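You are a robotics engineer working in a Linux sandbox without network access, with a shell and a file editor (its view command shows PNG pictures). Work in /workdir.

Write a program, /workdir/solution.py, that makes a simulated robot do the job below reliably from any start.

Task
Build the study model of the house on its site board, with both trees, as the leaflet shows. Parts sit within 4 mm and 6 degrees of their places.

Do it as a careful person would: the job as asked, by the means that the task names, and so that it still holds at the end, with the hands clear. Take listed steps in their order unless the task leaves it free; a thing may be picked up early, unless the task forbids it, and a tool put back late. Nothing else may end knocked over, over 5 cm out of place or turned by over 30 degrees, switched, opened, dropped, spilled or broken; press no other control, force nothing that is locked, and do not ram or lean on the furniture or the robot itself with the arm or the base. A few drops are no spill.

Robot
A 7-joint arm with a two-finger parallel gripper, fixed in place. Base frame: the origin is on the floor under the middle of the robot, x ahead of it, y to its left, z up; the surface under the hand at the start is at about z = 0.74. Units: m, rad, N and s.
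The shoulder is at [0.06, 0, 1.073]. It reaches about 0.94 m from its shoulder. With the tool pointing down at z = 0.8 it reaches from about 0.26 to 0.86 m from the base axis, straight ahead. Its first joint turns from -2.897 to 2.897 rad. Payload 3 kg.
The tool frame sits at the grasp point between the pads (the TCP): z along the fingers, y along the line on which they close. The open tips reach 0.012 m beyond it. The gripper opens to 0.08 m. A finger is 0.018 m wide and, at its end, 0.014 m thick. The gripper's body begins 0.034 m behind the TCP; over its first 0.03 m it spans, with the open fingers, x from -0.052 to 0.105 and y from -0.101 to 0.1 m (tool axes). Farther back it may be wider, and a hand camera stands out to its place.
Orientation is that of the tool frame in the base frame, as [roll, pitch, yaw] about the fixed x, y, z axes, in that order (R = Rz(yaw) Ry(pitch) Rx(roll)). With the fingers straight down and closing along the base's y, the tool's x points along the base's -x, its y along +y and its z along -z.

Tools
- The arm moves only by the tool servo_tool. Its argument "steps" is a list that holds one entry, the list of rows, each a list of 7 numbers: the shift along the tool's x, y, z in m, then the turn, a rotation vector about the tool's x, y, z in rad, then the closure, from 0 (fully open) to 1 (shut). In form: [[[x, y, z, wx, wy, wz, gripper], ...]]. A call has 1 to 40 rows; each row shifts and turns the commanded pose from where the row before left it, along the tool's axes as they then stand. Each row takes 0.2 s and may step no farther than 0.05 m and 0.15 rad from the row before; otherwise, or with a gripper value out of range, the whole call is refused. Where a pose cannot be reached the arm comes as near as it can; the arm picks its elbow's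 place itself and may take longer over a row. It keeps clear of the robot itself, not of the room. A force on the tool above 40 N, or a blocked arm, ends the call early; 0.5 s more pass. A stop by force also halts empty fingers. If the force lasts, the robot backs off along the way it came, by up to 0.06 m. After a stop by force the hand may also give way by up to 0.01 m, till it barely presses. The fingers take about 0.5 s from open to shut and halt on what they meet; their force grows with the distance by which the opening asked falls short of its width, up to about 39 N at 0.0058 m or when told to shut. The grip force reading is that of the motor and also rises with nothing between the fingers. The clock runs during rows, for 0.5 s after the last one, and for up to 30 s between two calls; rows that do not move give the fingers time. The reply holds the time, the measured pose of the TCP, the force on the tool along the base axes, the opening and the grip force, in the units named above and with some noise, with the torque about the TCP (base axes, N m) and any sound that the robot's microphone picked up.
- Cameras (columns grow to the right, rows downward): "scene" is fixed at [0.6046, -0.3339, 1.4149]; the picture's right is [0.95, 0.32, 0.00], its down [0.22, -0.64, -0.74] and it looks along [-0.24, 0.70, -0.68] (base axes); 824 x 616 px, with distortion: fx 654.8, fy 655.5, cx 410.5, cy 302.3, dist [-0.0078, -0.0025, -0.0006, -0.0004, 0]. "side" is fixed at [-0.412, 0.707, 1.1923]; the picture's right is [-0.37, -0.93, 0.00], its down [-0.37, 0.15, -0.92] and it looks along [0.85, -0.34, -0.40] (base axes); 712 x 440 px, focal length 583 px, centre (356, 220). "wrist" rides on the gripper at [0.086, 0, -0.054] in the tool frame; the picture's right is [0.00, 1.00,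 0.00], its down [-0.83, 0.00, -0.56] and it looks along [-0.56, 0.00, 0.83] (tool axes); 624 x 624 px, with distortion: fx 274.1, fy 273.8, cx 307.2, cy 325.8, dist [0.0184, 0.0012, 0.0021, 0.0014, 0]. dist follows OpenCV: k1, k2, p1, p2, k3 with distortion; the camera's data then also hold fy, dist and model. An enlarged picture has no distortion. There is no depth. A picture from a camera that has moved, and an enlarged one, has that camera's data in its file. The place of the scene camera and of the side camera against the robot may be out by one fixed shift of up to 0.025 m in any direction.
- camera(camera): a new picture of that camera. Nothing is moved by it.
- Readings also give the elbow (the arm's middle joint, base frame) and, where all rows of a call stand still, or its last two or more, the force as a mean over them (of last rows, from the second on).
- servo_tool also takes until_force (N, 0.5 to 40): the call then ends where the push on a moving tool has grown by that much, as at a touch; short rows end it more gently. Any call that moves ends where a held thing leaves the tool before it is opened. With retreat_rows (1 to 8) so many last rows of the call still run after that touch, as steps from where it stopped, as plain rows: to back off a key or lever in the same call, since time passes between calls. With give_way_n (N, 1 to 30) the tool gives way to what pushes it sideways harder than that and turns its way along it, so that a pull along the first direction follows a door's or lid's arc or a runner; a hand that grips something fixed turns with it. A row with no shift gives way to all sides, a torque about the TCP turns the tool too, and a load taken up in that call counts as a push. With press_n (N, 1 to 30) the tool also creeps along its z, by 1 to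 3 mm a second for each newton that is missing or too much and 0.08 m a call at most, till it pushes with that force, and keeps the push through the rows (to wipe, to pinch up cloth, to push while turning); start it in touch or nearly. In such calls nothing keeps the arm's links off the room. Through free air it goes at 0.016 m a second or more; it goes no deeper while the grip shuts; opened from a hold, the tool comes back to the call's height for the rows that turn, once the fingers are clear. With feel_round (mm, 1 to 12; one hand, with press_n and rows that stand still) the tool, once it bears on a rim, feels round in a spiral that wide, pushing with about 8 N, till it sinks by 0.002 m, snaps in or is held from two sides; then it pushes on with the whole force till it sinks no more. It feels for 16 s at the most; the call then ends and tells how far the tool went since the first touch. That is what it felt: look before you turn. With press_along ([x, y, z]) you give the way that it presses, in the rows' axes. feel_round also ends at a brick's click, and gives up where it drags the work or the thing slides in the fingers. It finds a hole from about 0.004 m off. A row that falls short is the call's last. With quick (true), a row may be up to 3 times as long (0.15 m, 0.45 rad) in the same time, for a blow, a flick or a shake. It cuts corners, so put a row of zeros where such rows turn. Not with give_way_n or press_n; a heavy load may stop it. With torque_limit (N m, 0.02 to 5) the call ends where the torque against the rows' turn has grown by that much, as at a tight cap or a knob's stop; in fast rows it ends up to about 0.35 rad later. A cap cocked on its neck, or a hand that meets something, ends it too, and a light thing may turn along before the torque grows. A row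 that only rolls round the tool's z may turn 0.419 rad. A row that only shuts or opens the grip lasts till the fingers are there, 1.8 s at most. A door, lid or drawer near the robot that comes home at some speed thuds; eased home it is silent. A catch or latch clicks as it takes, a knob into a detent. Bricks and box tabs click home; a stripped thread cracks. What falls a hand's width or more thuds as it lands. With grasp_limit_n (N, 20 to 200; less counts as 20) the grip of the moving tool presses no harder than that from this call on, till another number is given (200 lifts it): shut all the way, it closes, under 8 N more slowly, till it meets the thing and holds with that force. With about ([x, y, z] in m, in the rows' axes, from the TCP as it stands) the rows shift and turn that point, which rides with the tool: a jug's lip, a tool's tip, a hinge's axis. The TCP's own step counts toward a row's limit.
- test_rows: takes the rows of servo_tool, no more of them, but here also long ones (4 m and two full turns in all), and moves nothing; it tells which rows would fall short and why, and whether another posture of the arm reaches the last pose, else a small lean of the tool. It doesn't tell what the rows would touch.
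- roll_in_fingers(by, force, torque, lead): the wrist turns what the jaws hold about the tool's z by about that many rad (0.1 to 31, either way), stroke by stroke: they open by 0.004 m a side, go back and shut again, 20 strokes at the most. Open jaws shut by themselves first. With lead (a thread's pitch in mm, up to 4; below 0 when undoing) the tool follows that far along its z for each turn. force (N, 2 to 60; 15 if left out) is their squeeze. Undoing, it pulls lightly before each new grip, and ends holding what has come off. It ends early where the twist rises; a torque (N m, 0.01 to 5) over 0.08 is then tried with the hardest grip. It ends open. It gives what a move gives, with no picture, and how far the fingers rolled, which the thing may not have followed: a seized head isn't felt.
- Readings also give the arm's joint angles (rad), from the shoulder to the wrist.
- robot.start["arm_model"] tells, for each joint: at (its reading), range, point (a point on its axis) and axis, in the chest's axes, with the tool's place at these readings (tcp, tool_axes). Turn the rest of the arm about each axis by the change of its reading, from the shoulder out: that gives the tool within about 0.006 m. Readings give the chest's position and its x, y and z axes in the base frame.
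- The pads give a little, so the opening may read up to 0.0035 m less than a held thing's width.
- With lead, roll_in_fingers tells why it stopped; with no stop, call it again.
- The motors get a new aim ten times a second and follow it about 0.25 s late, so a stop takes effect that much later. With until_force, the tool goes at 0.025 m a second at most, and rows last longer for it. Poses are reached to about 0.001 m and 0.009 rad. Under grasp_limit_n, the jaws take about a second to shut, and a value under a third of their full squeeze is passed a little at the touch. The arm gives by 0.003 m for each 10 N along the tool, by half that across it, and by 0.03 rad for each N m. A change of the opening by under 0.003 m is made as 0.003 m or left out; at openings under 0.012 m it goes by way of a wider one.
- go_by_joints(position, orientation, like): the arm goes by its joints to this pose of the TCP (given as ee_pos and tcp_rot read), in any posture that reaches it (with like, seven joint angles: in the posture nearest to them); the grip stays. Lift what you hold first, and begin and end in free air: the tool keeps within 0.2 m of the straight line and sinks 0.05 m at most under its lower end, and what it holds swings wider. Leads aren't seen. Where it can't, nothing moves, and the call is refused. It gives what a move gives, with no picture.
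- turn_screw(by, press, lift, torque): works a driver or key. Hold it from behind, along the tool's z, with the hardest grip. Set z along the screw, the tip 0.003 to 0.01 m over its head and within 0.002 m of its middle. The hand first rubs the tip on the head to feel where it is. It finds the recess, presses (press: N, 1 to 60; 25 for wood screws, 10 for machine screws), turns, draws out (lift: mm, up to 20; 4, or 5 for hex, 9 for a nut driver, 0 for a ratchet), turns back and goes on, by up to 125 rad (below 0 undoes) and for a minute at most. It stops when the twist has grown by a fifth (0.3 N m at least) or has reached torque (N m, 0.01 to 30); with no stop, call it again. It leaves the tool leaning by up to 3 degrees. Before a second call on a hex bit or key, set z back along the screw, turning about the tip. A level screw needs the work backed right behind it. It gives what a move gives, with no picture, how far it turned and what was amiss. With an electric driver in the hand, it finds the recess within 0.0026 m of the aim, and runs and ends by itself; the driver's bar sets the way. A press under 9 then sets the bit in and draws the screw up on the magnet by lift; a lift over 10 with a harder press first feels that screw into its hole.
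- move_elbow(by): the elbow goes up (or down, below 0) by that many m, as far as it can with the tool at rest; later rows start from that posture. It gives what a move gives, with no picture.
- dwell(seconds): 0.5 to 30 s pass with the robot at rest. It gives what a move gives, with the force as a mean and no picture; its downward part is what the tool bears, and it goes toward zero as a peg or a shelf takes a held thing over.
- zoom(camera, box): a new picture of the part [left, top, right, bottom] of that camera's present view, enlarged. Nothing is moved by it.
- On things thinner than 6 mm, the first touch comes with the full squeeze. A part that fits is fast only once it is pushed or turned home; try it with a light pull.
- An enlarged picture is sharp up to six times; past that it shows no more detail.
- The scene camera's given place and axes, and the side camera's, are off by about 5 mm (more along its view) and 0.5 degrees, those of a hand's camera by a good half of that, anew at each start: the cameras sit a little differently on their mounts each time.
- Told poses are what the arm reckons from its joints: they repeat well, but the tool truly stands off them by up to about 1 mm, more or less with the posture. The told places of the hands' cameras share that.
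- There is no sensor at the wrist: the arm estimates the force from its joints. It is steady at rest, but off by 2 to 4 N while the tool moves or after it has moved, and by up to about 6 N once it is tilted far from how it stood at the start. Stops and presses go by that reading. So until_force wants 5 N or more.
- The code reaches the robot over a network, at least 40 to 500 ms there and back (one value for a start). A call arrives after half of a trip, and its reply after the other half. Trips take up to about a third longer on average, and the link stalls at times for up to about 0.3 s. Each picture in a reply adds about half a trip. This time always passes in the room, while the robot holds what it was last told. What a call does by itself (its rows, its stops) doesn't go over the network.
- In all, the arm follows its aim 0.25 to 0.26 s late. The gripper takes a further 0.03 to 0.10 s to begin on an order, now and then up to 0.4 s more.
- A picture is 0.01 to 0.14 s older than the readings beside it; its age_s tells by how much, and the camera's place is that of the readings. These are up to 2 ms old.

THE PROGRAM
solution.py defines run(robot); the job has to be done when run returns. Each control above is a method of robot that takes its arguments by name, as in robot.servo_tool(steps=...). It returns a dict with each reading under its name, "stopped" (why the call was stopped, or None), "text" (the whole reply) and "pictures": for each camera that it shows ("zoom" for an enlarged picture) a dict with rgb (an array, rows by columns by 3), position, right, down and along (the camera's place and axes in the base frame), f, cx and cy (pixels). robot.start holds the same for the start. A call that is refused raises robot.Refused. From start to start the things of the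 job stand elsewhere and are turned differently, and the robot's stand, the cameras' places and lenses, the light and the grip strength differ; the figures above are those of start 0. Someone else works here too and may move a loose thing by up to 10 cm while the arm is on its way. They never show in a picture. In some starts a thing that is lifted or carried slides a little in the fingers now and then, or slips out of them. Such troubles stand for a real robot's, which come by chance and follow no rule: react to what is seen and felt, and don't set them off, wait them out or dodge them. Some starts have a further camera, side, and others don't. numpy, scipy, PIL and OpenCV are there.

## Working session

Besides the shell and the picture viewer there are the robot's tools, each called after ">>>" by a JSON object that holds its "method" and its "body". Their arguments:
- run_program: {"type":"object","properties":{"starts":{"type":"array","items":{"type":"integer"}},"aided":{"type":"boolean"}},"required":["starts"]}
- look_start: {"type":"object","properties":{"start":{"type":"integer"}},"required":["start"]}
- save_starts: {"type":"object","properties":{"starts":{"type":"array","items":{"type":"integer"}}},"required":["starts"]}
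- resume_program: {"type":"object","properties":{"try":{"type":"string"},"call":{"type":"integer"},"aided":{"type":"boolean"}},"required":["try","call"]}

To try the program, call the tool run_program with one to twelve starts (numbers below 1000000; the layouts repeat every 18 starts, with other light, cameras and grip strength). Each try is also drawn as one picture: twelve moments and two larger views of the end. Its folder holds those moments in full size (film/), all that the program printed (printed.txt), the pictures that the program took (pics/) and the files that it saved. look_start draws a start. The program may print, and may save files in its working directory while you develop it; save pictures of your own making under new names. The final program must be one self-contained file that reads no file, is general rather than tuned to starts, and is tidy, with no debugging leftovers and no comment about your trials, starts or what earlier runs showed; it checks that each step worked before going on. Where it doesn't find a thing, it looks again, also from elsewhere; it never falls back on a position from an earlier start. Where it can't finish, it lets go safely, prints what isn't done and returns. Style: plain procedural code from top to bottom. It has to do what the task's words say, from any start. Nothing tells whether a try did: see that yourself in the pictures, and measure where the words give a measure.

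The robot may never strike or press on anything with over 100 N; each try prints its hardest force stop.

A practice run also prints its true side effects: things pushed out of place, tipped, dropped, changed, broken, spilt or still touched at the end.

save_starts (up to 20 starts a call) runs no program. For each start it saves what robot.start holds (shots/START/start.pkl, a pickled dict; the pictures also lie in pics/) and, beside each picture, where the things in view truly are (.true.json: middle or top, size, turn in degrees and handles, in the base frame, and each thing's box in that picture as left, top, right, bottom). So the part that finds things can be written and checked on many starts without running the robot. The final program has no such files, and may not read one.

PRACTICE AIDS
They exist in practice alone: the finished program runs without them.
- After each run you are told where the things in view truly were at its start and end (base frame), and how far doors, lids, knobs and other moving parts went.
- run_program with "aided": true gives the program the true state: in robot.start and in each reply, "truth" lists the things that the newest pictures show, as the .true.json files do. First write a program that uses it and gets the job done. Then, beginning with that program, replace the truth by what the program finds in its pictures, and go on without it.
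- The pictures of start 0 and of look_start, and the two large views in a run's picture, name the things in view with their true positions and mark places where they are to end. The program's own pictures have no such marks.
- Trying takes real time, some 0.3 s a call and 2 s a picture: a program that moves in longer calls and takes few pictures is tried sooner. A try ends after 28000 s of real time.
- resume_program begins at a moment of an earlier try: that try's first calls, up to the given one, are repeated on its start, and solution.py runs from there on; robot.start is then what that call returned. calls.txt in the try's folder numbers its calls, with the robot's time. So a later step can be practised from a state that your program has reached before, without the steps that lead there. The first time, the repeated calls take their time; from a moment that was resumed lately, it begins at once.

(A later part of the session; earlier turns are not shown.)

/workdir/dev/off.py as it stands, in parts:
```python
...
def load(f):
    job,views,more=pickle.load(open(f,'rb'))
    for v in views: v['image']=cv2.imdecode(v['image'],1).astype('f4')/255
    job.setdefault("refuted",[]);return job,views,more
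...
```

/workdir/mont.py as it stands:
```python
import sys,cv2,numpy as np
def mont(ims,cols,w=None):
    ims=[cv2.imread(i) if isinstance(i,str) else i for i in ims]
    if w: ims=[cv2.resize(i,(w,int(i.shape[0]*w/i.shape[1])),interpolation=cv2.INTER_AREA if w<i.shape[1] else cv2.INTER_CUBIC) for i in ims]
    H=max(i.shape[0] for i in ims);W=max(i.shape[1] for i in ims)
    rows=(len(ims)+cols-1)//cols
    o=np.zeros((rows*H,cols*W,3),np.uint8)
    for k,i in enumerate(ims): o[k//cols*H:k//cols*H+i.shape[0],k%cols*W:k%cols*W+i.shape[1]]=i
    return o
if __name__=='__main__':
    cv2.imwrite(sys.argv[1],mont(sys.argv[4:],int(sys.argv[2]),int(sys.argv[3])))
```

```bash
cd /workdir; cat src/i_job.py; cat dev/dbg.py
```

```text
# ---------------------------------------------------------------- keeping track of the things

def placed(job):
    return [thing for thing in job["things"] if thing["step"] is not None]


def planned_pose(job, number):
    """Where the leaflet puts the part of a step."""
    _, x, y, z, yaw, _ = STEPS[number]
    return where(job["board"]) @ shift(x * MM, y * MM, z * MM) @ turn(z=np.radians(yaw))


def reach_of(kind):
    return SHAPES[kind]["bounds"][1, :2].max()


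def nearest_twin(kind, T, other):
    return max(twins(kind, T), key=lambda twin: np.sum(twin[:3, :3] * other[:3, :3]))


def seat_pose(job, number):
    """Where the part of a step fits best, as the parts that take it truly stand."""
    T = planned_pose(job, number)
    points, planned, true = apply(T, SHAPES[STEPS[number][0]]["points"]), [], []
    for support in placed(job):
        if support["step"] in STEPS[number][5]:
            nominal = nearest_twin(support["kind"], planned_pose(job, support["step"]), where(support))
            local = apply(inv(nominal), points)
            local = local[inside(SHAPES[support["kind"]], local, 1.5 * MM)]
            planned += list(apply(nominal, local) @ [1, 1j, 0])
            true += list(apply(where(support), local) @ [1, 1j, 0])
    if not planned:
        return T
    before, after = np.mean(planned), np.mean(true)
    angle = np.angle(np.vdot(planned - before, true - after))
    return shift(after.real, after.imag) @ turn(z=angle) @ shift(-before.real, -before.imag) @ T


def review(job, views, things):
    """Checks that the things still are where they were, and looks for those that are gone."""
    for thing in things:
        score, seen = agreement(best_views(views, thing, known(job), 1), thing, known(job))
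        if seen > 0.2 and score < 0.45:
            double, thing["found"] = new_thing(thing["kind"]), False
            set_pose(double, where(thing))
            thing["found"] = follow(job, double, views) and apart(thing["kind"], where(double), where(thing)) < 5 * MM
            if not thing["found"]:
                note(job, "REVIEW", thing["kind"], score, seen)  #dbg
                dump(job, "review", views)  #dbg
                thing["step"] = None
                follow(job, thing, views) or find(job, thing, views)


def loose(job):
    return [thing for thing in known(job) if thing["step"] is None and thing is not job["held"]]


def over_board(job, thing):
    """Tells whether a part was last seen on or over the site board."""
    local = apply(inv(where(job["board"])) @ where(thing), SHAPES[thing["kind"]]["points"])
    return thing["kind"] in PARTS and inside(SHAPES["site board"], local * [1, 1, 0], 1 * MM).any()


def sits_in_place(job, part, number):
    """Looks closely whether a part sits where a step wants it. If so, it rides on the board from now on."""
    board, kind, seat = job["board"], part["kind"], seat_pose(job, number)
    set_pose(part, seat, (0.3 * MM, 0.3 * MM, 0, 0, 0, 0.3 * MM / reach_of(kind)), board["chain"], seat)
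    points = np.vstack([around(part, 0.01), seat[:3, 3] + 0.07 * ring(8)])
    views = look(job, "wrist", points) + fixed_views(job, points, ["scene"])
    set_pose(board, where(board))
    others = [thing for thing in known(job) if thing is not job["held"]] + [part]
    dump(job, "confirm", views, number=number)  #dbg
    fit(views, [part, board] + placed(job), [part["link"], board["link"]] + view_links(views), others, (2, 1.0))
    score = agreement(views, part, others)[0]
    rival = new_thing(part["kind"])
    others = [thing for thing in others if thing is not part]
    set_pose(rival, where(part), ANYHOW)
    fit(views, [rival], [rival["link"]], others, (7, 4, 2.5, 1.5))
    askew = ((around(rival, 0) - around(part, 0))[:, 2].max() > 3.2 * MM or apart(kind, where(rival), seat) > 8 * MM)
    askew = askew and agreement(views, rival, others)[0] > score + 0.04
    note(job, "confirm", number, score, "rival", agreement(views, rival, others)[0], apart(part["kind"], where(rival), seat) * 1000, to_six(inv(planned_pose(job, number)) @ where(part))[[0, 1, 5]] * 1000)  #dbg
    return score > 0.55 and not askew and apart(part["kind"], where(part), seat) < 2.5 * MM


def look_round(job, bearing, distance, radius):
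    """Views a patch of the table from all sides. Returns the views and the patch's middle."""
    middle = from_polar(job, bearing, distance, job["table"] + 0.03, 0.0)[:3, 3]
    views = []
    for roll in (1.4, 0.0, -1.6, -3.1):
        views += look_down_from(job, bearing + 0.05 * np.sin(roll) / distance, distance - 0.05 * np.cos(roll), roll,
                                points=middle + radius * ring(8))
    return views + fixed_views(job, middle + radius * ring(8)), middle


def look_for(job, thing):
    """Looks for a thing however it may lie: first round its last place, then all along the table."""
    kind, bearing = thing["kind"], to_polar(job, where(job["board"]))[0]
    patches = [(bearing + offset, 0.55, 0.3) for offset in (0.0, -0.6, 0.6)]
    guesses = [where(thing)] if thing["chain"] else []
    for T in guesses:
        patches = [(*to_polar(job, T)[:2], radius) for radius in (0.05 + 1.4 * SHAPES[kind]["radius"], 0.25)] + patches
    guesses += [seat_pose(job, number) for number in open_steps(job)[:1] if PARTS[number] == kind]
    for patch in patches:
        views, middle = look_round(job, *patch)
        dump(job, "lost", views, kind=kind, middle=middle, radius=patch[2], guesses=guesses)  #dbg
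        if not (best_fit(job, thing, views, guesses + search_freely(job, kind, views, middle, patch[2]), ANYHOW)
                or find(job, thing, views)):
            continue
        if kind in PLAIN and guesses:
            ends = [where(thing), where(thing) @ shift(*2 * SHAPES[kind]["middle"]) @ turn(x=PI)]
            set_pose(thing, min(ends, key=lambda T: norm(T[:2, 3] - guesses[0][:2, 3]) + 2 * T[2, 3]))
        review(job, views, [other for other in known(job) if other is not thing])
        return
    raise RuntimeError(f"a {kind} was not found")


# ---------------------------------------------------------------- taking and carrying

def fit_grip(job, views, slides):
    """Fits the held part as it last sat in the fingers and as if it had slid in the given ways.

    It is left as it last sat. Returns how well that fits, how well the best slide fits, and the part's pose after it.
    """
    part, pads = job["held"], job["hand_link"]["T"] @ shift(z=5.5 * MM)
    cameras = view_links(view for view in views if view["name"] != "wrist")
    trials = [(slide, LOOSELY_HELD, (6, 4, 2, 1.2)) for slide in slides]
    results = []
    for slide, sigma, reaches in trials + [(np.eye(4), sigma, (2.5, 1.2)) for sigma in (LOOSELY_HELD, FIRMLY_HELD)]:
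        for one in cameras:
            one.update(link(np.eye(4), (2 * MM, 2 * MM, 0, 0, 0, 0)))
        set_pose(part, pads @ slide @ shift(z=-5.5 * MM) @ part["in hand"], sigma, [job["hand_link"]], pads)
        fit(views, [part], [part["link"]] + cameras, known(job), reaches)
        results.append((agreement(views, part, known(job))[0], where(part)))
    note(job, "grip", np.array([r[0] for r in results[::-1]]), to_six(inv(job["hand_link"]["T"]) @ where(part) @ part["nominal"]) * 1000, "best", to_six(inv(job["hand_link"]["T"]) @ max(results[:-1], key=lambda result: result[0])[1] @ part["nominal"])[::2] * 1000, true_slide(job))  #dbg
    return results[-1][0], *max(results[:-1], key=lambda result: result[0])


def check_grip(job, views):
    """Tells whether the held part sits in the fingers as it did."""
    part = job["held"]
    firm, slid, T = fit_grip(job, views, [shift(z=2 * MM)])
    if firm < 0.45 or (slid > firm + part["doubt"] and apart(part["kind"], T, where(part)) > 1 * MM):
        note(job, "SLID?", firm, slid)  #dbg
        dump(job, "slid", views)  #dbg
        part.update(steady=False, doubt=part["doubt"] + 0.05)
    return part["steady"]


def inspect_grip(job):
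    """Shows the held part to the cameras before the bare table, and learns anew how it sits in the fingers."""
    part = job["held"]
    rise(job)
    here = to_polar(job, raised(job, shift(z=job["table"] - job["aim"][2, 3]) @ job["aim"]))
    middle = to_polar(job, where(job["board"]))[0]
    tools = np.array([from_polar(job, middle + bearing, distance, here[2], roll, *here[4:]) for bearing, distance, roll in
                      itertools.product(np.linspace(-0.7, 0.7, 8), (0.4, 0.52, 0.64), spaced(*job["rolls"], 0.6))])
    costs = awkwardness(job, tools, np.full(len(tools), part["width"]))
    for k in np.flatnonzero(np.isfinite(costs)):
        inland = cv2.pointPolygonTest(np.float32(job["top"]), tools[k, :2, 3].tolist(), True)
        costs[k] += (blindness(job, tools[k], True) + ramp(inland, 0.15, 0.05)
                     + 0.5 * norm(tools[k, :2, 3] - job["hand"][:2, 3]))
    require(any(travel(job, tools[k]) for k in np.argsort(costs)[:5]), "the part can't be shown to the cameras")
    views = look(job, "wrist", around(part, 0.025)) + fixed_views(job, around(part, 0.025))
    dump(job, "inspect", views)  #dbg
    slides = [shift(z=drop) @ turn(y=swing) for drop in (0, 5 * MM) for swing in (0, 0.15, -0.15, 0.35, -0.35, 0.6, -0.6)]
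    _, score, T = fit_grip(job, views, slides)
    require(score > 0.5, f"the {part['kind']} is not seen in the fingers")
    part.update({"in hand": inv(job["hand_link"]["T"]) @ T, "steady": True})
    set_pose(part, T, FIRMLY_HELD, [job["hand_link"]], job["hand"])


def pick_up(job, part, hold):
    """Takes the part by the hold and lifts it."""
    kind, before, width = part["kind"], where(part), hold["width"]
    set_fingers(job, width + PLAY)
    ready = before @ hold["grip"] @ shift(z=-0.035)
    require(travel(job, raised(job, ready)), f"the {kind} is out of reach")
    review(job, look(job, "wrist") + fixed_views(job, names=["scene"]), loose(job))
    require(part["found"] and apart(kind, where(part), before) < 5 * MM, f"the {kind} has been moved")
    require(np.isfinite(crowding(obstacles(job, [part]), np.zeros((0, 3)), before @ hold["grip"], width)),
            f"something has been put next to the {kind}")
    move(job, [ready], 0.02)
    views = look(job, "wrist", around(part, 0.01))
    dump(job, "ready", views)  #dbg
    if not follow(job, part, views):
        job["refuted"].append((kind, before))
    require(part["found"] and apart(kind, where(part), before) < 5 * MM, f"the {kind} is not where it was seen")
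    rest = nearest_twin(kind, where(part), before)
    tool = rest @ hold["grip"]
    move(job, [tool @ shift(z=-0.025), tool], until_force=10)
    set_fingers(job, width, width - 3 * MM, 0.0)
    note(job, "closed", job["reading"]["opening"] * 1000, job["reading"]["gripper_force"], job["reading"]["contact_force"], to_six(inv(tool) @ job["hand"]) * 1000)  #dbg
    require(abs(job["reading"]["opening"] - width + 1 * MM) < 3.5 * MM, f"the fingers missed the {kind}")
    centred = from_six(to_six(inv(job["hand"]) @ tool) * [1, 0, 1, 0, 1, 0])
    part.update({"in hand": centred @ inv(hold["grip"]), "width": width, "steady": kind not in ("tree", "column"),
                 "doubt": 0.06, "stood aside": False})
    part["nominal"] = inv(part["in hand"])  #dbg
    job["held"] = part
    set_pose(part, job["hand"] @ part["in hand"], FIRMLY_HELD, [job["hand_link"]], job["hand"])
    move(job, [shift(z=0.014) @ job["aim"]], 0.005)
    move(job, [raised(job, tool)], 0.025)


def carry_over(job, targets):
    """Carries the held part over one of the target poses, and makes sure how it is held. Returns that pose."""
    part = job["held"]
    for _ in range(5):
        if not part["steady"]:
            inspect_grip(job)
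        hold = choose_hold(job, part, targets)
        require(hold and travel(job, raised(job, hold["target"] @ hold["grip"])), "the part can't be carried as it is held")
        if check_grip(job, look(job, "wrist", around(part, 0.012))):
            return hold["target"]
    raise RuntimeError(f"the {part['kind']} keeps sliding in the fingers")


# ---------------------------------------------------------------- putting down

def held_pose(job):
    """The held part's pose as the arm reckons it."""
    return job["hand"] @ inv(job["hand_link"]["T"]) @ where(job["held"])


def tool_for(job, T):
    """The tool pose that puts the held part at a pose."""
    return T @ inv(held_pose(job)) @ job["hand"]


def gauge(job, number):
    """Measures the held part against its seat. Returns the seat as the arm reckons it, or None after a slide."""
    part, board = job["held"], job["board"]
    seat = seat_pose(job, number)
    corners = solid(SHAPES[part["kind"]]["bounds"])["corners"]
    points = np.vstack([around(part, 0.01), apply(seat, corners), seat[:3, 3] + 0.07 * ring(8)])
    views = look(job, "wrist", points)
    if not check_grip(job, views):
        return None
    views += fixed_views(job, np.vstack([points, points * [1, 1, 0] + job["table"] * UP]))
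    set_pose(board, where(board))
    dump(job, "gauge", views, number=number)  #dbg
    free = [part["link"], board["link"]] + view_links(views)
    for support in placed(job):
        if support["step"] in STEPS[number][5]:
            sway = 0.006 * STEPS[support["step"]][3] * MM
            set_pose(support, where(support), (sway, sway, 0, 0, 0, sway / reach_of(support["kind"])), board["chain"])
            free.append(support["link"])
    fit(views, [part, board] + placed(job), free, known(job), (2.5, 1.5, 1, 1))
    seat = nearest_twin(part["kind"], seat_pose(job, number), where(part))
    note(job, "gauge", to_six(inv(seat) @ where(part)) * 1000, "board", to_six(inv(board["link"]["prior"]) @ board["link"]["T"])[[0, 1, 5]] * 1000, np.array([agreement([v], t, known(job))[0] for t in (part, board) for v in views]))  #dbg
    board["found"] = agreement(views, board, known(job))[0] > 0.5
    require(board["found"], "the site board has been moved")
    return job["hand"] @ inv(job["hand_link"]["T"]) @ seat


def misses(job, seat):
    """How far the held part's foot is from standing over the seat: along the arm's two level axes, and by its turn."""
    T = held_pose(job)
    return np.r_[job["axes"] @ (T[:3, 3] - seat[:3, 3]), rotvec(T @ inv(seat))[2] * reach_of(job["held"]["kind"])]


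def settle(job, seat):
    """Lines the held part up over the seat.

    The arm does not follow changes under a millimetre, so each axis that is out goes away and comes back anew.
    """
    reach = reach_of(job["held"]["kind"])
    for count in range(25):
        miss = misses(job, seat)
        out = np.abs(miss) > (0.12 + 0.004 * count) * MM
        if not out.any():
            break
        away = np.random.uniform(0.7, 1.3, 3) * np.sign(miss) * [3 * MM, 3 * MM, 0.025]
        foot = shift(*held_pose(job)[:3, 3])
        away, back = (shift(*step[:2] @ job["axes"]) @ foot @ turn(z=step[2]) @ inv(foot) @ job["aim"]
                      for step in (-away * out, -0.4 * miss / [1, 1, reach] * out))
        move(job, [away, away, back, back], free_air=False)
    note(job, "settle", count, misses(job, seat) * 1000)  #dbg


def line_up(job, number, offset):
    """Brings the held part just over its seat, measuring and correcting. Returns the seat, or None after a slide."""
    kind = job["held"]["kind"]
    seat = nearest_twin(kind, seat_pose(job, number), held_pose(job))
    for _ in range(3):
        move(job, [tool_for(job, shift(z=HOVER) @ seat)], 0.015)
        seat = gauge(job, number)
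        if seat is None:
            return None
        if apart(kind, held_pose(job), shift(z=HOVER) @ seat) < 2 * MM:
            break
    settle(job, shift(*offset) @ seat)
    return seat


def lower(job, seat):
    """Lowers the held part in short steps until it bears on something. Tells whether that is at the seat's height."""
    start, top = job["aim"], job["hand"][:3, 3]
    depth = held_pose(job)[2, 3] - seat[2, 3]
    trace = []  #dbg
    for drop in np.linspace(min(depth, 4 * MM), depth + 2 * MM, 2 + int(abs(depth) / (2.8 * MM))):
        move(job, [shift(z=-drop) @ start], 1.3 * MM, free_air=False)
        went = top - job["hand"][:3, 3]
        trace.append("%.1f:%.1f,%.1f,%.1f F%.0f" % (drop * 1000, *went * 1000, job["reading"]["contact_force"][2]))  #dbg
        if drop - went[2] > 1.6 * MM or (drop < 5 * MM and norm(went[:2]) > 0.75 * MM):
            break
    note(job, "lower" if went[2] > depth - 1.5 * MM else "BLOCKED", depth * 1000, "left", (depth - went[2]) * 1000, *trace)  #dbg
    return went[2] > depth - 1.5 * MM


def release(job):
    """Opens the fingers where the held part rests, and draws the hand back."""
    move(job, [shift(z=job["hand"][2, 3] - job["aim"][2, 3] - 0.5 * MM) @ job["aim"]], free_air=False)
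    width = job["held"]["width"]
    let_go(job)
    set_fingers(job, width + PLAY)
    move(job, [job["aim"] @ shift(z=-0.035)], 0.01)


def put_in(job, number):
    """Fits the held part into its seat and lets it go."""
    part = job["held"]
    carry_over(job, twins(part["kind"], seat_pose(job, number)))
    offsets = [np.zeros(3)] * 2 + list(0.5 * MM * ring(4) @ where(job["board"])[:3, :3].T)
    for _ in range(10):
        require(offsets, f"the {part['kind']} does not go in")
        if not part["steady"]:
            carry_over(job, twins(part["kind"], seat_pose(job, number)))
        seat = line_up(job, number, offsets[0])
        if seat is not None:
            above = job["aim"]
            if lower(job, seat) and sits_in_place(job, new_thing(part["kind"]), number):
                release(job)
                part["found"] = sits_in_place(job, part, number)
                require(part["found"], f"the {part['kind']} does not sit in its place")
                part["step"] = number
                return
            move(job, [shift(z=2 * MM) @ above], 0.005)
            part["steady"] = len(offsets) < 6
            offsets.pop(0)
    raise RuntimeError(f"the {part['kind']} keeps sliding in the fingers")


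def set_aside(job, targets):
    """Puts the held part down on the table in one of the poses."""
    part = job["held"]
    spot = carry_over(job, targets)
    move(job, [tool_for(job, shift(z=0.03) @ spot)], 0.02)
    move(job, [tool_for(job, shift(z=4 * MM) @ spot)], until_force=10)
    require(lower(job, spot) or lower(job, spot), f"the {part['kind']} does not come down on the table")
    release(job)
    set_pose(part, spot)
    require(follow(job, part, look(job, "wrist", around(part, 0.01))), f"the {part['kind']} did not stay put")
    part["stood aside"] = spot[2, 2] > 0.9


# ---------------------------------------------------------------- the job

def make_room(job, part):
    """Where no good hold takes a part to its seat: sets it aside, or else a neighbour that keeps the hand from it."""
    level = max((STEPS[thing["step"]][3] for thing in placed(job)), default=0)
    others = [thing for thing in known(job) if thing is not part and thing["kind"] in PARTS
              and (thing["step"] is None or STEPS[thing["step"]][3] == level)]
    bounds = solid(SHAPES[part["kind"]]["bounds"])
    others.sort(key=lambda thing: gap(apply(where(thing), SHAPES[thing["kind"]]["points"]), bounds, where(part), 0.2))
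    groups = [group for count in range(4) for group in itertools.combinations(others[:5], count)]
    for group in sorted(groups, key=lambda group: sum(thing["step"] is not None for thing in group)):
        if group and not choose_hold(job, part, free_spots(job, part), group):
            continue
        for thing in group or [part]:
            spots = free_spots(job, thing)
            hold = choose_hold(job, thing, spots)
            if hold:
                note(job, "ASIDE", thing["kind"])  #dbg
                thing["step"] = None
                pick_up(job, thing, hold)
                set_aside(job, spots)
                return
    part["found"] = False
    job["refuted"].append((part["kind"], where(part)))
    raise RuntimeError(f"the hand finds no hold on the {part['kind']}")


def free_hand(job):
    """Ends whatever was broken off, so that the hand is empty and clear."""
    if not job["held"] and job["closure"] == 1:
        set_fingers(job, job["reading"]["opening"] + PLAY)
    rise(job)
    if job["held"]:
        set_aside(job, free_spots(job, job["held"]))
        rise(job)


def work_on(job, number):
    """Takes the next action toward a step of the leaflet."""
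    kind = STEPS[number][0]
    free_hand(job)
    if wound_up(job):
        stand_back(job)
    spare = [thing for thing in job["things"] if thing["kind"] == kind and thing["step"] is None]
    for thing in [job["board"]] + spare + [thing for thing in job["things"] if over_board(job, thing)]:
        if not thing["found"]:
            look_for(job, thing)
    for part in spare:
        if apart(kind, where(part), seat_pose(job, number)) < 2.5 * MM:
            set_pose(part, seat_pose(job, number), base=job["board"]["chain"])
            part["step"] = number
            return
    seats = [(PARTS[later], planned_pose(job, later)) for later in open_steps(job)]
    strays = [thing for thing in loose(job) if over_board(job, thing)
              and all(apart(kind, where(thing), T) > 4 * MM for kind, T in seats[1:] if kind == thing["kind"])]
    for part in strays or spare:
        hold = part["kind"] == kind and len(strays) < 2 and choose_hold(job, part, twins(kind, seat_pose(job, number)))
        if hold and (hold["cost"] < POOR_HOLD or part["stood aside"]):
            pick_up(job, part, hold)
            put_in(job, number)
            return
    make_room(job, max(strays or spare[:1], key=lambda thing: around(thing, 0)[:, 2].mean()))


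def open_steps(job):
    return sorted(set(range(len(STEPS))) - {thing["step"] for thing in placed(job)})


def attempt(job, action, *arguments):
    """Runs an action, and notes why if it is broken off. Tells whether it ran to its end."""
    try:
        action(job, *arguments)
    except (RuntimeError, job["robot"].Refused) as trouble:
        job["trouble"] = trouble
        note(job, "SETBACK", trouble)  #dbg
        return False
    return True


def run(robot):
    job = new_job(robot)
    if attempt(job, survey) or attempt(job, survey):
        actions = [0] * len(STEPS)
        while open_steps(job) and max(actions) < 8:
            number = open_steps(job)[0]
            actions[number] += 1
            note(job, "=== step", number, STEPS[number][0], actions[number])  #dbg
            attempt(job, work_on, number)
            if time.time() - T0 > 4500: break  #dbg
        attempt(job, free_hand)
        attempt(job, stand_back)
        print("actions", actions, "time", round(time.time() - T0), "pics", job["count"])  #dbg
    if open_steps(job):
        print(f"Gave up: {job['trouble']}. Not done: {', '.join(PARTS[number] for number in open_steps(job))}.")


import pickle, time  #dbg
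np.set_printoptions(precision=2, suppress=True, linewidth=200)  #dbg
T0 = time.time()  #dbg
def note(job, *words):  #dbg
    with open("log.txt", "a") as f: print("%4.0f %5.1f #%d" % (time.time() - T0, job["reading"]["time_s"], job.get("count", 0)), *[round(float(w), 2) if isinstance(w, (float, np.floating)) else w for w in words], file=f)  #dbg
def pack(view):  #dbg
    return dict(view, image=cv2.imencode(".png", (view["image"] * 255).round().astype(np.uint8))[1])  #dbg
def dump(job, name, views, **more):  #dbg
    with open("%03d_%s.pkl" % (job.get("count", 0), name), "wb") as f: pickle.dump(({k: v for k, v in job.items() if k != "robot"}, [pack(v) for v in views], more), f)  #dbg
def true_slide(job):  #dbg
    tr, part = job.get("truth"), job["held"]  #dbg
    tr = tr.get("things", []) if isinstance(tr, dict) else tr  #dbg
    c = apply(where(part), SHAPES[part["kind"]]["middle"])  #dbg
    near = [t for t in tr or [] if "centre" in t and part["kind"].split()[0] in t["name"] and norm(t["centre"] - c) < 0.03]  #dbg
    return "TRUE %s" % (job["hand"][:3, :3].T @ (near[0]["centre"] - c) * 1000).round(1) if near else ""  #dbg
SCORES = []  #dbg
```

View /workdir/start0/pics/000_scene.png

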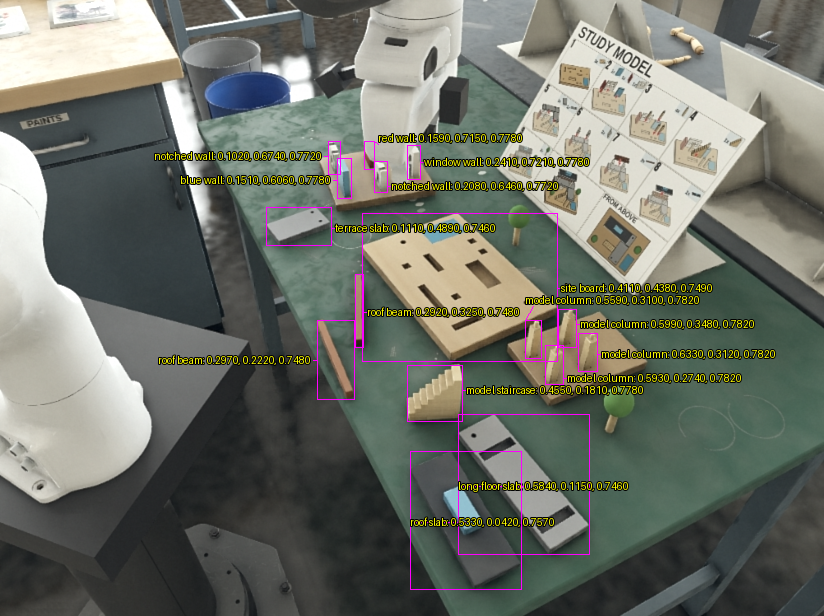

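```bash
cd /workdir; cat an lg callof dev/ed.py dev/off.py; cat t9.py t19.py; ls runs | tail -20; nproc; free -g
```

```text
#!/bin/bash
for d in runs/$1*; do r=$(basename $d); echo "== $r"; ./lg $r | awk '/=== step/{s=$4" "$5} /SETBACK|BLOCKED|SLID|REVIEW|STOP|ASIDE|NO HOLD/{print "[" s "] " $0}' | uniq | cut -c1-${2:-150}; done
#!/bin/bash
sed -E 's/(grip|fit [a-z ]+ (\[[^]]*\])?) \[([0-9. ]{14})[^]]+\]/\1 [\3..]/; s/([0-9]\.[0-9])[0-9]([] ])/&/g' runs/$1/log.txt | tr -s ' ' | sed -E 's/\[ /[/g; s/^ ?[0-9]+ [0-9.]+ #/#/'
#!/bin/bash
grep -E "$2" runs/$1/log.txt | while read a t rest; do echo "$1 $(echo $rest | cut -c1-40) -> $(grep " $t s" runs/$1/calls.txt | tr '\n' ';')"; done
import glob
def sub(a,b,n=1):
    hits=[f for f in sorted(glob.glob('/workdir/src/*.py')) if a in open(f).read()]
    assert hits,('missing',a)
    total=sum(open(f).read().count(a) for f in hits)
    assert n is None or total==n,('count',total,a)
    for f in hits:
        s=open(f).read();open(f,'w').write(s.replace(a,b))
def redef(name,text):
    import re
    for f in sorted(glob.glob('/workdir/src/*.py')):
        s=open(f).read();m=re.search(r'^def %s\(.*?(?=^\n\n(?:def |@|# -)|\Z)'%name,s,re.S|re.M)
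        if m:
            t=text.strip('\n')
            open(f,'w').write(s[:m.start()]+t+'\n'+s[m.end():] if t else s[:m.start()-2]+s[m.end():]);return
    raise KeyError(name)
import sys,glob,json,os;sys.path[:0]=['/workdir']
from mont import mont
_f=sorted(glob.glob('/workdir/src/*.py'));_f.insert(1,'/workdir/dev/dbg.py')
for _x in _f: exec(compile(open(_x).read(),_x,'exec'))
def note(job,*w): print('   ',*[round(float(x),2) if isinstance(x,(float,np.floating)) else x for x in w])
def dump(*a,**k): pass
KN={'site board':'site board','window wall':'window wall','red wall':'red wall','blue wall':'blue wall','model column':'column','model staircase':'staircase','long floor slab':'long slab','terrace slab':'terrace slab','notched wall':'notched wall','roof beam':'beam','roof slab':'roof'}
def truth(s):
    th={}
    for f in glob.glob(f'/workdir/shots/{s%18}/pics/*.true.json'):
        for t in json.load(open(f))['things']: th[(t['name'],tuple(t['centre']))]=t
    return [(KN[t['name']],shift(*t['centre'][:2],t['foot_top_z'][0])@turn(z=np.radians(t['yaw']))) for t in th.values()]
def load(f):
    job,views,more=pickle.load(open(f,'rb'))
    for v in views: v['image']=cv2.imdecode(v['image'],1).astype('f4')/255
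    job.setdefault("refuted",[]);return job,views,more
def draw(view,things,others=None,k=1):
    im=(view['image'][...,::-1]*255).astype('u1').copy()
    if k>1: im=cv2.resize(im,None,fx=k,fy=k,interpolation=cv2.INTER_CUBIC)
    for t in things:
        l=outline(view,t,others or things)
        for q,c in zip(l['pixels'],l['vague']): cv2.circle(im,tuple((((q+.5)*k-.5)*16).round().astype(int)),13,(255,0,0) if c else (0,0,255),-1,cv2.LINE_AA,4)
    return im
class Fake:
    Refused=ValueError
    def __init__(s,n): s.start=pickle.load(open(f'/workdir/shots/{n}/start.pkl','rb'))
    def zoom(s,camera,box): return {'pictures':{'zoom':s.start['pictures'][camera]}}
    def test_rows(s,steps): return {}
exec(open('dev/off.py').read())
def note(*a): pass
def main():
  for s in map(int,sys.argv[1:]):
    job,V,_=load(f'dev/lab{s}.pkl');ref=[(t['kind'],where(t)) for t in known(job)];t0=time.time()
    for v in V: v['cast']=colour_cast(v['image']);v['robot'][0]=(hand_shape(.08),)+v['robot'][0][1:]
    for t in job['things'][1:]: t['found']=False;t['chain']=[]
    o=[];job['top']=job['shoulder'][:2]+ring(16)[:,:2];find_top(job,V);o.append('top %.2f'%cv2.contourArea(job['top'].astype('f4')))
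    for t in 2*job['things'][1:]:
        if not t['found']: find(job,t,V)
    for t in job['things'][1:]:
        e=min([apart(t['kind'],where(t),T)*1000 for k,T in ref if k==t['kind']],default=-1) if t['found'] else 999
        if e>1.5 or t['score']<.8: o.append('%s e%.1f s%.2f'%(t['kind'],e,t['score']))
    print(s,'%.0fs'%(time.time()-t0),'; '.join(o))
if os.environ.get('PROF'):
    import cProfile,pstats;cProfile.run('main()','/tmp/p');pstats.Stats('/tmp/p').sort_stats('cumtime').print_stats(22)
else: main()
exec(open('dev/off.py').read())
# which rests can be brought upright, by the look-ahead
job,V,m=load(sorted(glob.glob('runs/024_start2/*ready.pkl'))[0]);job['robot']=Fake(2)
for kind in dict.fromkeys(PARTS):
    t=[t for t in job['things'] if t['kind']==kind][0];holds(kind);t0=time.time()
    S=free_spots(job,t);v=prospects(job,kind,S);ups=np.array([T[2,:3].round(1) for T in S])+0
    print(kind,len(holds(kind)[0]),len(S),'%.1fs'%(time.time()-t0),[(tuple(u.tolist()),round(v[(ups==u).all(1)].min(),1),round(v[(ups==u).all(1)].max(),1)) for u in np.unique(ups,axis=0)])
022_start8
023_start0
023_start10
023_start11
023_start16
023_start2
023_start4
024_start2
024_start4
025_start2
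026_start39
026_start41
026_start42
026_start43
026_start44
026_start45
027_start44
028_start45
029_start42
030_start42
2
               total        used        free      shared  buff/cache   available
Mem:               3           0           3           0           0           3
Swap:              0           0           0
```

```bash
cd /workdir; cp -r src src_bak5; python3 -c "
import json
d=json.load(open('shots/0/pics/000_scene.true.json'))
print([k for k in d]); 
for t in d['things'][:4]: print(t)
print({k:v for k,v in d.items() if k!='things'})
"; ./an 026 130
```

```text
['time_s', 'things']
{'name': 'site board', 'centre': [0.411, 0.438, 0.749], 'size': [0.28, 0.19, 0.018], 'yaw': 139.0, 'tilt': 0, 'foot_top_z': [0.74, 0.758], 'box': [362, 213, 557, 361]}
{'name': 'window wall', 'centre': [0.241, 0.721, 0.778], 'size': [0.08, 0.012, 0.064], 'yaw': -54.0, 'tilt': 0, 'foot_top_z': [0.746, 0.81], 'box': [407, 145, 420, 179]}
{'name': 'red wall', 'centre': [0.159, 0.715, 0.778], 'size': [0.048, 0.012, 0.064], 'yaw': -54.0, 'tilt': 0, 'foot_top_z': [0.746, 0.81], 'box': [364, 141, 374, 169]}
{'name': 'blue wall', 'centre': [0.151, 0.606, 0.778], 'size': [0.048, 0.012, 0.064], 'yaw': -54.0, 'tilt': 0, 'foot_top_z': [0.746, 0.81], 'box': [337, 158, 351, 198]}
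{'time_s': 0.0}
== 026_start39
[3 column] #60 SLID? 0.87 0.94
[3 column] #65 SLID? 0.81 0.93
[3 column] #70 SLID? 0.73 0.95
[12 beam] #185 BLOCKED 14.16 left 4.66 4.0:0.0,0.0,4.3 F-1 6.0:-0.1,0.0,5.5 F-1 8.1:0.0,0.1,8.2 F-2 10.1:-0.3,0.2,9.1 F-2 12.1:-0.
[12 beam] #192 BLOCKED 14.65 left 1.75 4.0:-0.1,0.0,3.8 F1 6.1:-0.4,0.1,5.9 F0 8.2:-0.4,0.3,8.2 F0 10.3:0.3,-0.1,10.7 F0 12.4:0.2,
[12 beam] #195 BLOCKED 15.91 left 3.01 4.0:-0.2,0.0,4.1 F1 6.3:-0.2,-0.1,6.7 F1 8.6:-0.1,-0.1,9.3 F-0 11.0:-0.1,-0.1,11.6 F0 13.3:
[12 beam] #198 BLOCKED 14.47 left 2.97 4.0:-0.3,0.0,4.0 F0 6.1:-0.7,0.1,6.3 F0 8.2:-0.4,-0.1,8.6 F0 10.2:-0.5,0.1,9.6 F0 12.3:-0.4
[12 beam] #201 BLOCKED 14.55 left 3.05 4.0:-0.2,-0.2,3.7 F-0 6.1:-0.1,0.1,6.2 F-1 8.2:-0.2,0.1,8.2 F-2 10.3:-0.3,0.3,10.3 F-2 12.4
[12 beam] #202 SLID? 0.85 0.92
[12 beam] #209 BLOCKED 16.66 left 5.16 4.0:-0.1,-0.2,3.7 F-0 6.4:-0.1,-0.2,6.3 F0 8.9:-0.3,-0.2,8.8 F-0 11.3:-0.2,-0.2,11.2 F-1 13
[12 beam] #209 SETBACK the beam does not go in
[12 beam] #218 BLOCKED 15.13 left 1.63 4.0:-0.3,0.0,4.5 F-1 6.2:-0.3,-0.2,6.4 F-1 8.4:-0.2,0.0,8.9 F0 10.6:-0.4,-0.2,11.1 F-1 12.8
[12 beam] #222 SLID? 0.78 0.9
[15 tree] #265 SLID? 0.74 0.81
[16 tree] #283 SLID? 0.73 0.82
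[16 tree] #321 SETBACK the tree does not go in
[16 tree] #330 SLID? 0.74 0.82
[16 tree] #344 SLID? 0.78 0.91
[16 tree] #371 BLOCKED 14.28 left 9.88 4.0:-0.9,-0.2,4.4 F1
[16 tree] #371 SETBACK the tree does not go in
[16 tree] #381 SLID? 0.8 0.91
[16 tree] #385 SLID? 0.73 0.85
[16 tree] #423 SETBACK the tree does not go in
[16 tree] #432 SLID? 0.75 0.85
[16 tree] #436 SLID? 0.74 0.85
== 026_start41
[] #7 SETBACK the site board was not found
[] #14 SETBACK the site board was not found
== 026_start42
[0 blue] #22 STOP stopped in row 4: the held thing left the tool; the commanded pose is now the measured one [0.1933, 0.4941, 0.90
[0 blue] #22 SETBACK the blue wall slipped out of the fingers
[0 blue] #28 NO HOLD blue wall (2, 4514) 176 0
[0 blue] #28 NO HOLD blue wall (128, 4514) 424 0
[0 blue] #28 ASIDE notched wall
[0 blue] #33 NO HOLD blue wall (2, 4514) 176 0
[0 blue] #33 ASIDE blue wall
[0 blue] #38 NO HOLD blue wall (2, 3617) 0 0
[0 blue] #38 ASIDE blue wall
[0 blue] #43 ASIDE blue wall
[0 blue] #47 STOP stopped in row 4: the arm was blocked (hand on something outside); the commanded pose is now the measured one [-
[0 blue] #47 SETBACK the arm was stopped (stopped in row 4: the arm was blocked (hand on something outside); the commanded pose is
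[0 blue] #48 STOP stopped in row 1: the arm was blocked; the commanded pose is now the measured one [-0.0174, 0.5656, 0.7751] [1.1
[0 blue] #48 SETBACK the arm was stopped (stopped in row 1: the arm was blocked; the commanded pose is now the measured one)
[0 blue] #49 STOP stopped in row 1: the arm was blocked (hand on something outside); the commanded pose is now the measured one [-
[0 blue] #49 SETBACK the arm was stopped (stopped in row 1: the arm was blocked (hand on something outside); the commanded pose is
[0 blue] #50 STOP stopped in row 3: the arm was blocked (hand on something outside); the commanded pose is now the measured one [-
[0 blue] #50 SETBACK the arm was stopped (stopped in row 3: the arm was blocked (hand on something outside); the commanded pose is
[0 blue] #51 STOP stopped in row 4: the arm was blocked (hand on something outside); the commanded pose is now the measured one [-
[0 blue] #51 SETBACK the arm was stopped (stopped in row 4: the arm was blocked (hand on something outside); the commanded pose is
== 026_start43
[1 red] #34 SLID? 0.71 0.99
[3 column] #66 BLOCKED 14.76 left 10.86 4.0:-0.2,-0.3,3.9 F0 6.1:-0.3,-0.3,3.9 F6
[4 column] #93 SLID? 0.81 0.88
[4 column] #105 BLOCKED 14.36 left 9.66 4.0:0.2,-0.1,3.6 F0 6.1:-0.1,-0.3,4.7 F3 8.1:-0.1,-0.4,4.7 F7
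[4 column] #108 BLOCKED 14.66 left 9.26 4.0:0.0,-0.4,3.9 F0 6.1:-0.3,-0.2,5.2 F3 8.2:-0.5,-0.1,5.4 F8
[4 column] #114 SLID? 0.82 0.94
[4 column] #123 SETBACK the column does not go in
[5 column] #146 SLID? 0.84 0.93
[5 column] #150 SLID? 0.77 0.94
[5 column] #154 SLID? 0.53 0.9
[5 column] #157 STOP stopped in row 16: the held thing left the tool; the commanded pose is now the measured one [0.548, 0.2505, 0
[5 column] #157 SETBACK the column slipped out of the fingers
[5 column] #163 NO HOLD column (4, 823) 29 0
[6 column] #177 NO HOLD column (4, 823) 29 0
[6 column] #177 NO HOLD column (96, 823) 52 0
[6 column] #177 SETBACK the hand finds no hold on the column
[6 column] #183 NO HOLD column (4, 881) 30 0
[6 column] #183 NO HOLD column (96, 881) 53 0
[6 column] #183 SETBACK the hand finds no hold on the column
[6 column] #189 NO HOLD column (4, 837) 29 0
[6 column] #189 NO HOLD column (96, 837) 52 0
[6 column] #189 SETBACK the hand finds no hold on the column
[6 column] #195 NO HOLD column (4, 823) 29 0
[6 column] #195 ASIDE column
[6 column] #203 ASIDE column
[6 column] #205 REVIEW long slab 0.4 0.63
[7 staircase] #225 ASIDE staircase
[7 staircase] #243 BLOCKED 15.3 left 11.2 4.0:-0.3,-0.4,3.2 F1 6.2:-0.4,-0.5,4.1 F5
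[13 beam] #331 SLID? 0.86 0.98
[13 beam] #338 BLOCKED 15.34 left 4.94 4.0:0.2,-0.1,3.8 F2 6.2:0.2,-0.3,6.0 F0 8.4:0.0,-0.4,7.9 F1 10.7:0.0,0.5,10.1 F2 12.9:-0.1,
[13 beam] #345 BLOCKED 15.8 left 3.3 4.0:0.2,-0.1,4.7 F1 6.3:0.1,-0.4,6.8 F-0 8.6:0.1,-0.4,9.0 F-0 10.9:0.3,-0.4,10.5 F0 13.2:0.1,
[15 tree] #371 SLID? 0.8 0.87
[15 tree] #375 SLID? 0.69 0.91
[15 tree] #388 BLOCKED 15.63 left 11.53 4.0:0.3,-0.7,4.1 F1
[16 tree] #421 SLID? 0.74 0.86
[16 tree] #425 SLID? 0.64 0.82
[16 tree] #429 SLID? 0.47 0.85
[16 tree] #450 BLOCKED 15.18 left 11.48 4.0:0.0,0.2,3.6 F2 6.2:-0.2,0.1,3.7 F9
[16 tree] #451 SLID? 0.47 0.74
[16 tree] #458 BLOCKED 14.77 left 10.67 4.0:0.0,0.6,3.7 F2 6.1:-0.2,-0.2,4.1 F9
[16 tree] #463 SETBACK the tree does not go in
[16 tree] #472 SLID? 0.76 0.84
== 026_start44
[2 window] #48 BLOCKED 15.48 left 9.58 4.0:0.2,-0.1,3.8 F0 6.2:0.1,-0.1,5.8 F2 8.5:0.3,0.1,5.9 F5
[2 window] #55 BLOCKED 15.51 left 9.31 4.0:-0.2,0.1,4.1 F1 6.3:-0.1,0.0,5.7 F1 8.5:0.0,0.0,6.2 F4
[13 beam] #189 SLID? 0.92 0.98
[15 tree] #238 SLID? 0.68 0.84
[15 tree] #257 SETBACK the tree does not go in
[15 tree] #266 SLID? 0.82 0.92
== 026_start45
[0 blue] #21 REVIEW leaflet 0.41 0.24
[4 column] #87 STOP stopped in row 4: the held thing left the tool; the commanded pose is now the measured one [0.2938, 0.4409, 0.
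[4 column] #87 SETBACK the column slipped out of the fingers
[5 column] #114 SLID? 0.84 0.92
[9 terrace] #165 SLID? 0.68 0.98
[13 beam] #216 BLOCKED 14.7 left 4.8 4.0:0.0,0.0,3.9 F2 6.1:0.2,-0.2,6.2 F2 8.2:0.1,-0.3,8.2 F2 10.3:0.0,-0.3,9.7 F4 12.5:-0.3,-0.
[13 beam] #223 BLOCKED 14.11 left 5.21 4.0:-0.1,0.0,3.5 F2 6.0:-0.3,0.1,5.7 F1 8.0:-0.2,0.2,7.8 F1 10.1:-0.1,0.1,8.7 F4 12.1:-0.4,
[13 beam] #226 BLOCKED 14.27 left 4.17 4.0:0.0,0.0,3.3 F2 6.0:-0.1,-0.4,5.8 F2 8.1:-0.2,-0.1,8.1 F2 10.1:0.0,-0.2,9.6 F2 12.2:-0.3
[13 beam] #229 BLOCKED 14.39 left 4.79 4.0:0.2,-0.3,3.9 F1 6.1:0.0,-0.3,5.6 F1 8.1:0.5,-0.5,7.8 F1 10.2:0.3,-0.4,9.4 F3 12.3:0.3,-
[13 beam] #232 BLOCKED 14.78 left 4.38 4.0:0.1,-0.3,3.1 F2 6.1:0.2,-0.3,6.3 F2 8.3:0.1,-0.2,8.6 F1 10.4:0.3,-0.5,10.2 F3 12.5:0.2,
[14 roof] #243 SLID? 0.58 0.98
[15 tree] #261 SLID? 0.81 0.91
[15 tree] #274 SLID? 0.6 0.87
[15 tree] #281 BLOCKED 14.9 left 1.7 4.0:-0.1,-0.3,3.5 F1 6.1:0.3,0.1,6.0 F1 8.3:0.2,-0.2,8.1 F1 10.4:0.2,0.0,10.5 F1 12.6:0.3,0.1
[16 tree] #295 SLID? 0.81 0.91
```

```bash
cd /workdir; cat v2.py; ./lg 026_start39 | sed -n '/step 3 column/,/step 4/p' | cut -c1-200; ls runs/026_start39/*slid*
```

```text
exec(open('dev/off.py').read())
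# usage: v2.py cols run/prefix[:views][@kind] ... ; crops round the kind's nearest thing if given
ims=[]
for a in sys.argv[2:]:
    a,_,kind=a.partition('@');f,_,sel=a.partition(':');raw='r' in sel;sel=sel.replace('r','')
    job,V,m=load(sorted(glob.glob(f'runs/{f}*.pkl'))[0])
    K=[t for t in job['things'] if t['chain']]
    for i,v in enumerate(V):
        if sel and str(i) not in sel: continue
        k=3 if kind else 1
        im=draw(v,[] if raw else K,k=k)
        if kind:
            t=min([t for t in K if t['kind'].startswith(kind)],key=lambda t:norm(where(t)[:3,3]-job['hand'][:3,3]))
            p=project(v,around(t,.012))[0]*k;c=(p.min(0)+p.max(0))/2;r=np.ptp(p,axis=0).max()/2
            im=cv2.getRectSubPix(im,(int(2*r),int(2*r)),tuple(c))
        ims.append(im)
for i,im in enumerate(ims): cv2.imwrite(f'/tmp/v{i}.png',im)
n=int(sys.argv[1])
os.system('python3 mont.py /tmp/o.png %d %d '%(n,min(700,1500//n))+' '.join(f'/tmp/v{i}.png' for i in range(len(ims))))
#52 === step 3 column 1
#52 hold column 1 1 0.59 at [0. 0. 61.52] w 12.0 pick [0.62 -0.4 0. 0. ] put [0.66 0.34 0. 0. ]
#55 follow column 0.93 [0.09 0.16 0.18 -0.41 -0.29 -1.27]
#55 closed 11.2 31.5 [-0.3, -0.8, -1.0] [0.66 0.2 -1.07 -0.7 -2.41 -0.09]
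#58 grip [0.97 0.97 0.54..] [0.41 0.05 -0.17 0.65 1.35 1.61] best [0.53 -0.28 1.51] TRUE [-0.4 0.3 0.1]
#58 hold column 1 3 0.38 at [0.05 -0.12 62.32] w 12.0 pick [0.64 -0.15 -0. 0. ] put [0.66 0.34 -0. -0. ]
#59 grip [0.94 0.95 0.95] [0.37 0.04 -0.29 0.65 1.51 3.02] best [-0.31 0.08 8.7 ] TRUE [0. -0.1 -0.1]
#60 grip [0.87 0.94 0.94] [0.44 0.08 -0.19 1.39 1.51 2.1 ] best [-3.45 1.92 43.07] TRUE [-0.7 0.4 -0.4]
#60 SLID? 0.87 0.94
#63 grip [0.96 0.9 0.53..] [0.52 -0. -0.56 0.9 2.31 -4.09] best [0.99 -1.16 1.59] TRUE [-0.9 -0. 0.6]
#63 hold column 1 3 0.33 at [0.06 0.34 61.43] w 12.0 pick [0.64 -1.42 -0. 0. ] put [0.66 0.35 -0. -0. ]
#64 grip [0.89 0.93 0.93] [0.98 0.04 -1.14 -0.1 1.4 -7.22] best [0.1 -0.24 5.65] TRUE [-0.7 0. 1.2]
#65 grip [0.81 0.93 0.93] [1.13 0.08 -1.18 0.92 2.31 -8.29] best [-0.67 0.46 14.48] TRUE [-0.3 0.2 1.2]
#65 SLID? 0.81 0.93
#68 grip [0.89 0.89 0.52..] [1.06 0.04 -1.26 0.86 1.49 -14.08] best [1.07 -1.28 1.59] TRUE [-1.2 -0.1 0.4]
#68 hold column 1 3 0.33 at [0.06 0.42 61.32] w 12.0 pick [0.64 -1.43 -0. -0. ] put [0.66 0.36 -0. -0. ]
#69 grip [0.91 0.95 0.95] [1.04 0.1 -1.27 0.08 1.37 -15.83] best [-0.27 0.22 6.24] TRUE [-0.5 0.3 0.7]
#70 grip [0.73 0.95 0.95] [1.21 0.11 -1.32 0.34 2.24 -16.09] best [-2.49 1.46 32.66] TRUE [-1.3 -0.5 1.5]
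#70 SLID? 0.73 0.95
#73 grip [0.9 0.9 0.55..] [1.11 0.05 -1.33 -0.1 1.53 -19.7 ] best [1.12 -1.31 1.24] TRUE [-1.2 -0.3 0.5]
#73 hold column 1 3 0.33 at [0.08 0.46 61.29] w 12.0 pick [0.64 -1.43 -0. -0. ] put [0.66 0.36 0. -0. ]
#74 grip [0.92 0.96 0.96] [1.11 0.07 -1.29 -0.74 1.1 -19. ] best [-0.09 0.06 5.78] TRUE [-1.1 -0.4 0.9]
#75 grip [0.76 0.91 0.96] [1.23 0.13 -1.31 0.38 1.71 -19.55] best [-2.62 1.52 34.42] TRUE [-1.6 0.2 0.9]
#77 gauge [0.29 1.12 14.95 -5.31 0.78 -0.58] board [-0.08 0.08 -0.28] [0.77 0.98 0.96 0.96 0.99 0.99]
#77 settle 2 [-0.05 0.08 -0.01]
#77 lower 14.91 left 0.71 4.0:0.2,0.0,4.0 F1 6.2:0.2,0.1,6.1 F1 8.3:0.3,0.0,8.6 F1 10.5:0.3,0.0,10.9 F0 12.6:0.2,-0.2,12.8 F-0 14.8:0.1,-0.1,14.2 F4 16.9:0.1,-0.2,14.2 F7
#79 confirm 3 0.93 rival 0.89 2.2 [-0.05 0.12 24.39]
#81 confirm 3 0.94 rival 0.94 0.49 [0.01 0.12 15.96]
#81 === step 4 column 1
runs/026_start39/060_slid.pkl
runs/026_start39/065_slid.pkl
runs/026_start39/070_slid.pkl
runs/026_start39/202_slid.pkl
runs/026_start39/222_slid.pkl
runs/026_start39/265_slid.pkl
runs/026_start39/283_slid.pkl
runs/026_start39/330_slid.pkl
runs/026_start39/344_slid.pkl
runs/026_start39/381_slid.pkl
runs/026_start39/385_slid.pkl
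runs/026_start39/432_slid.pkl
runs/026_start39/436_slid.pkl
```

```bash
cd /workdir; python3 v2.py 2 026_start39/060_slid@column 026_start39/060_slid:r@column 026_start43/093_slid@column 026_start45/114_slid@column
```

```text
(no output)
```

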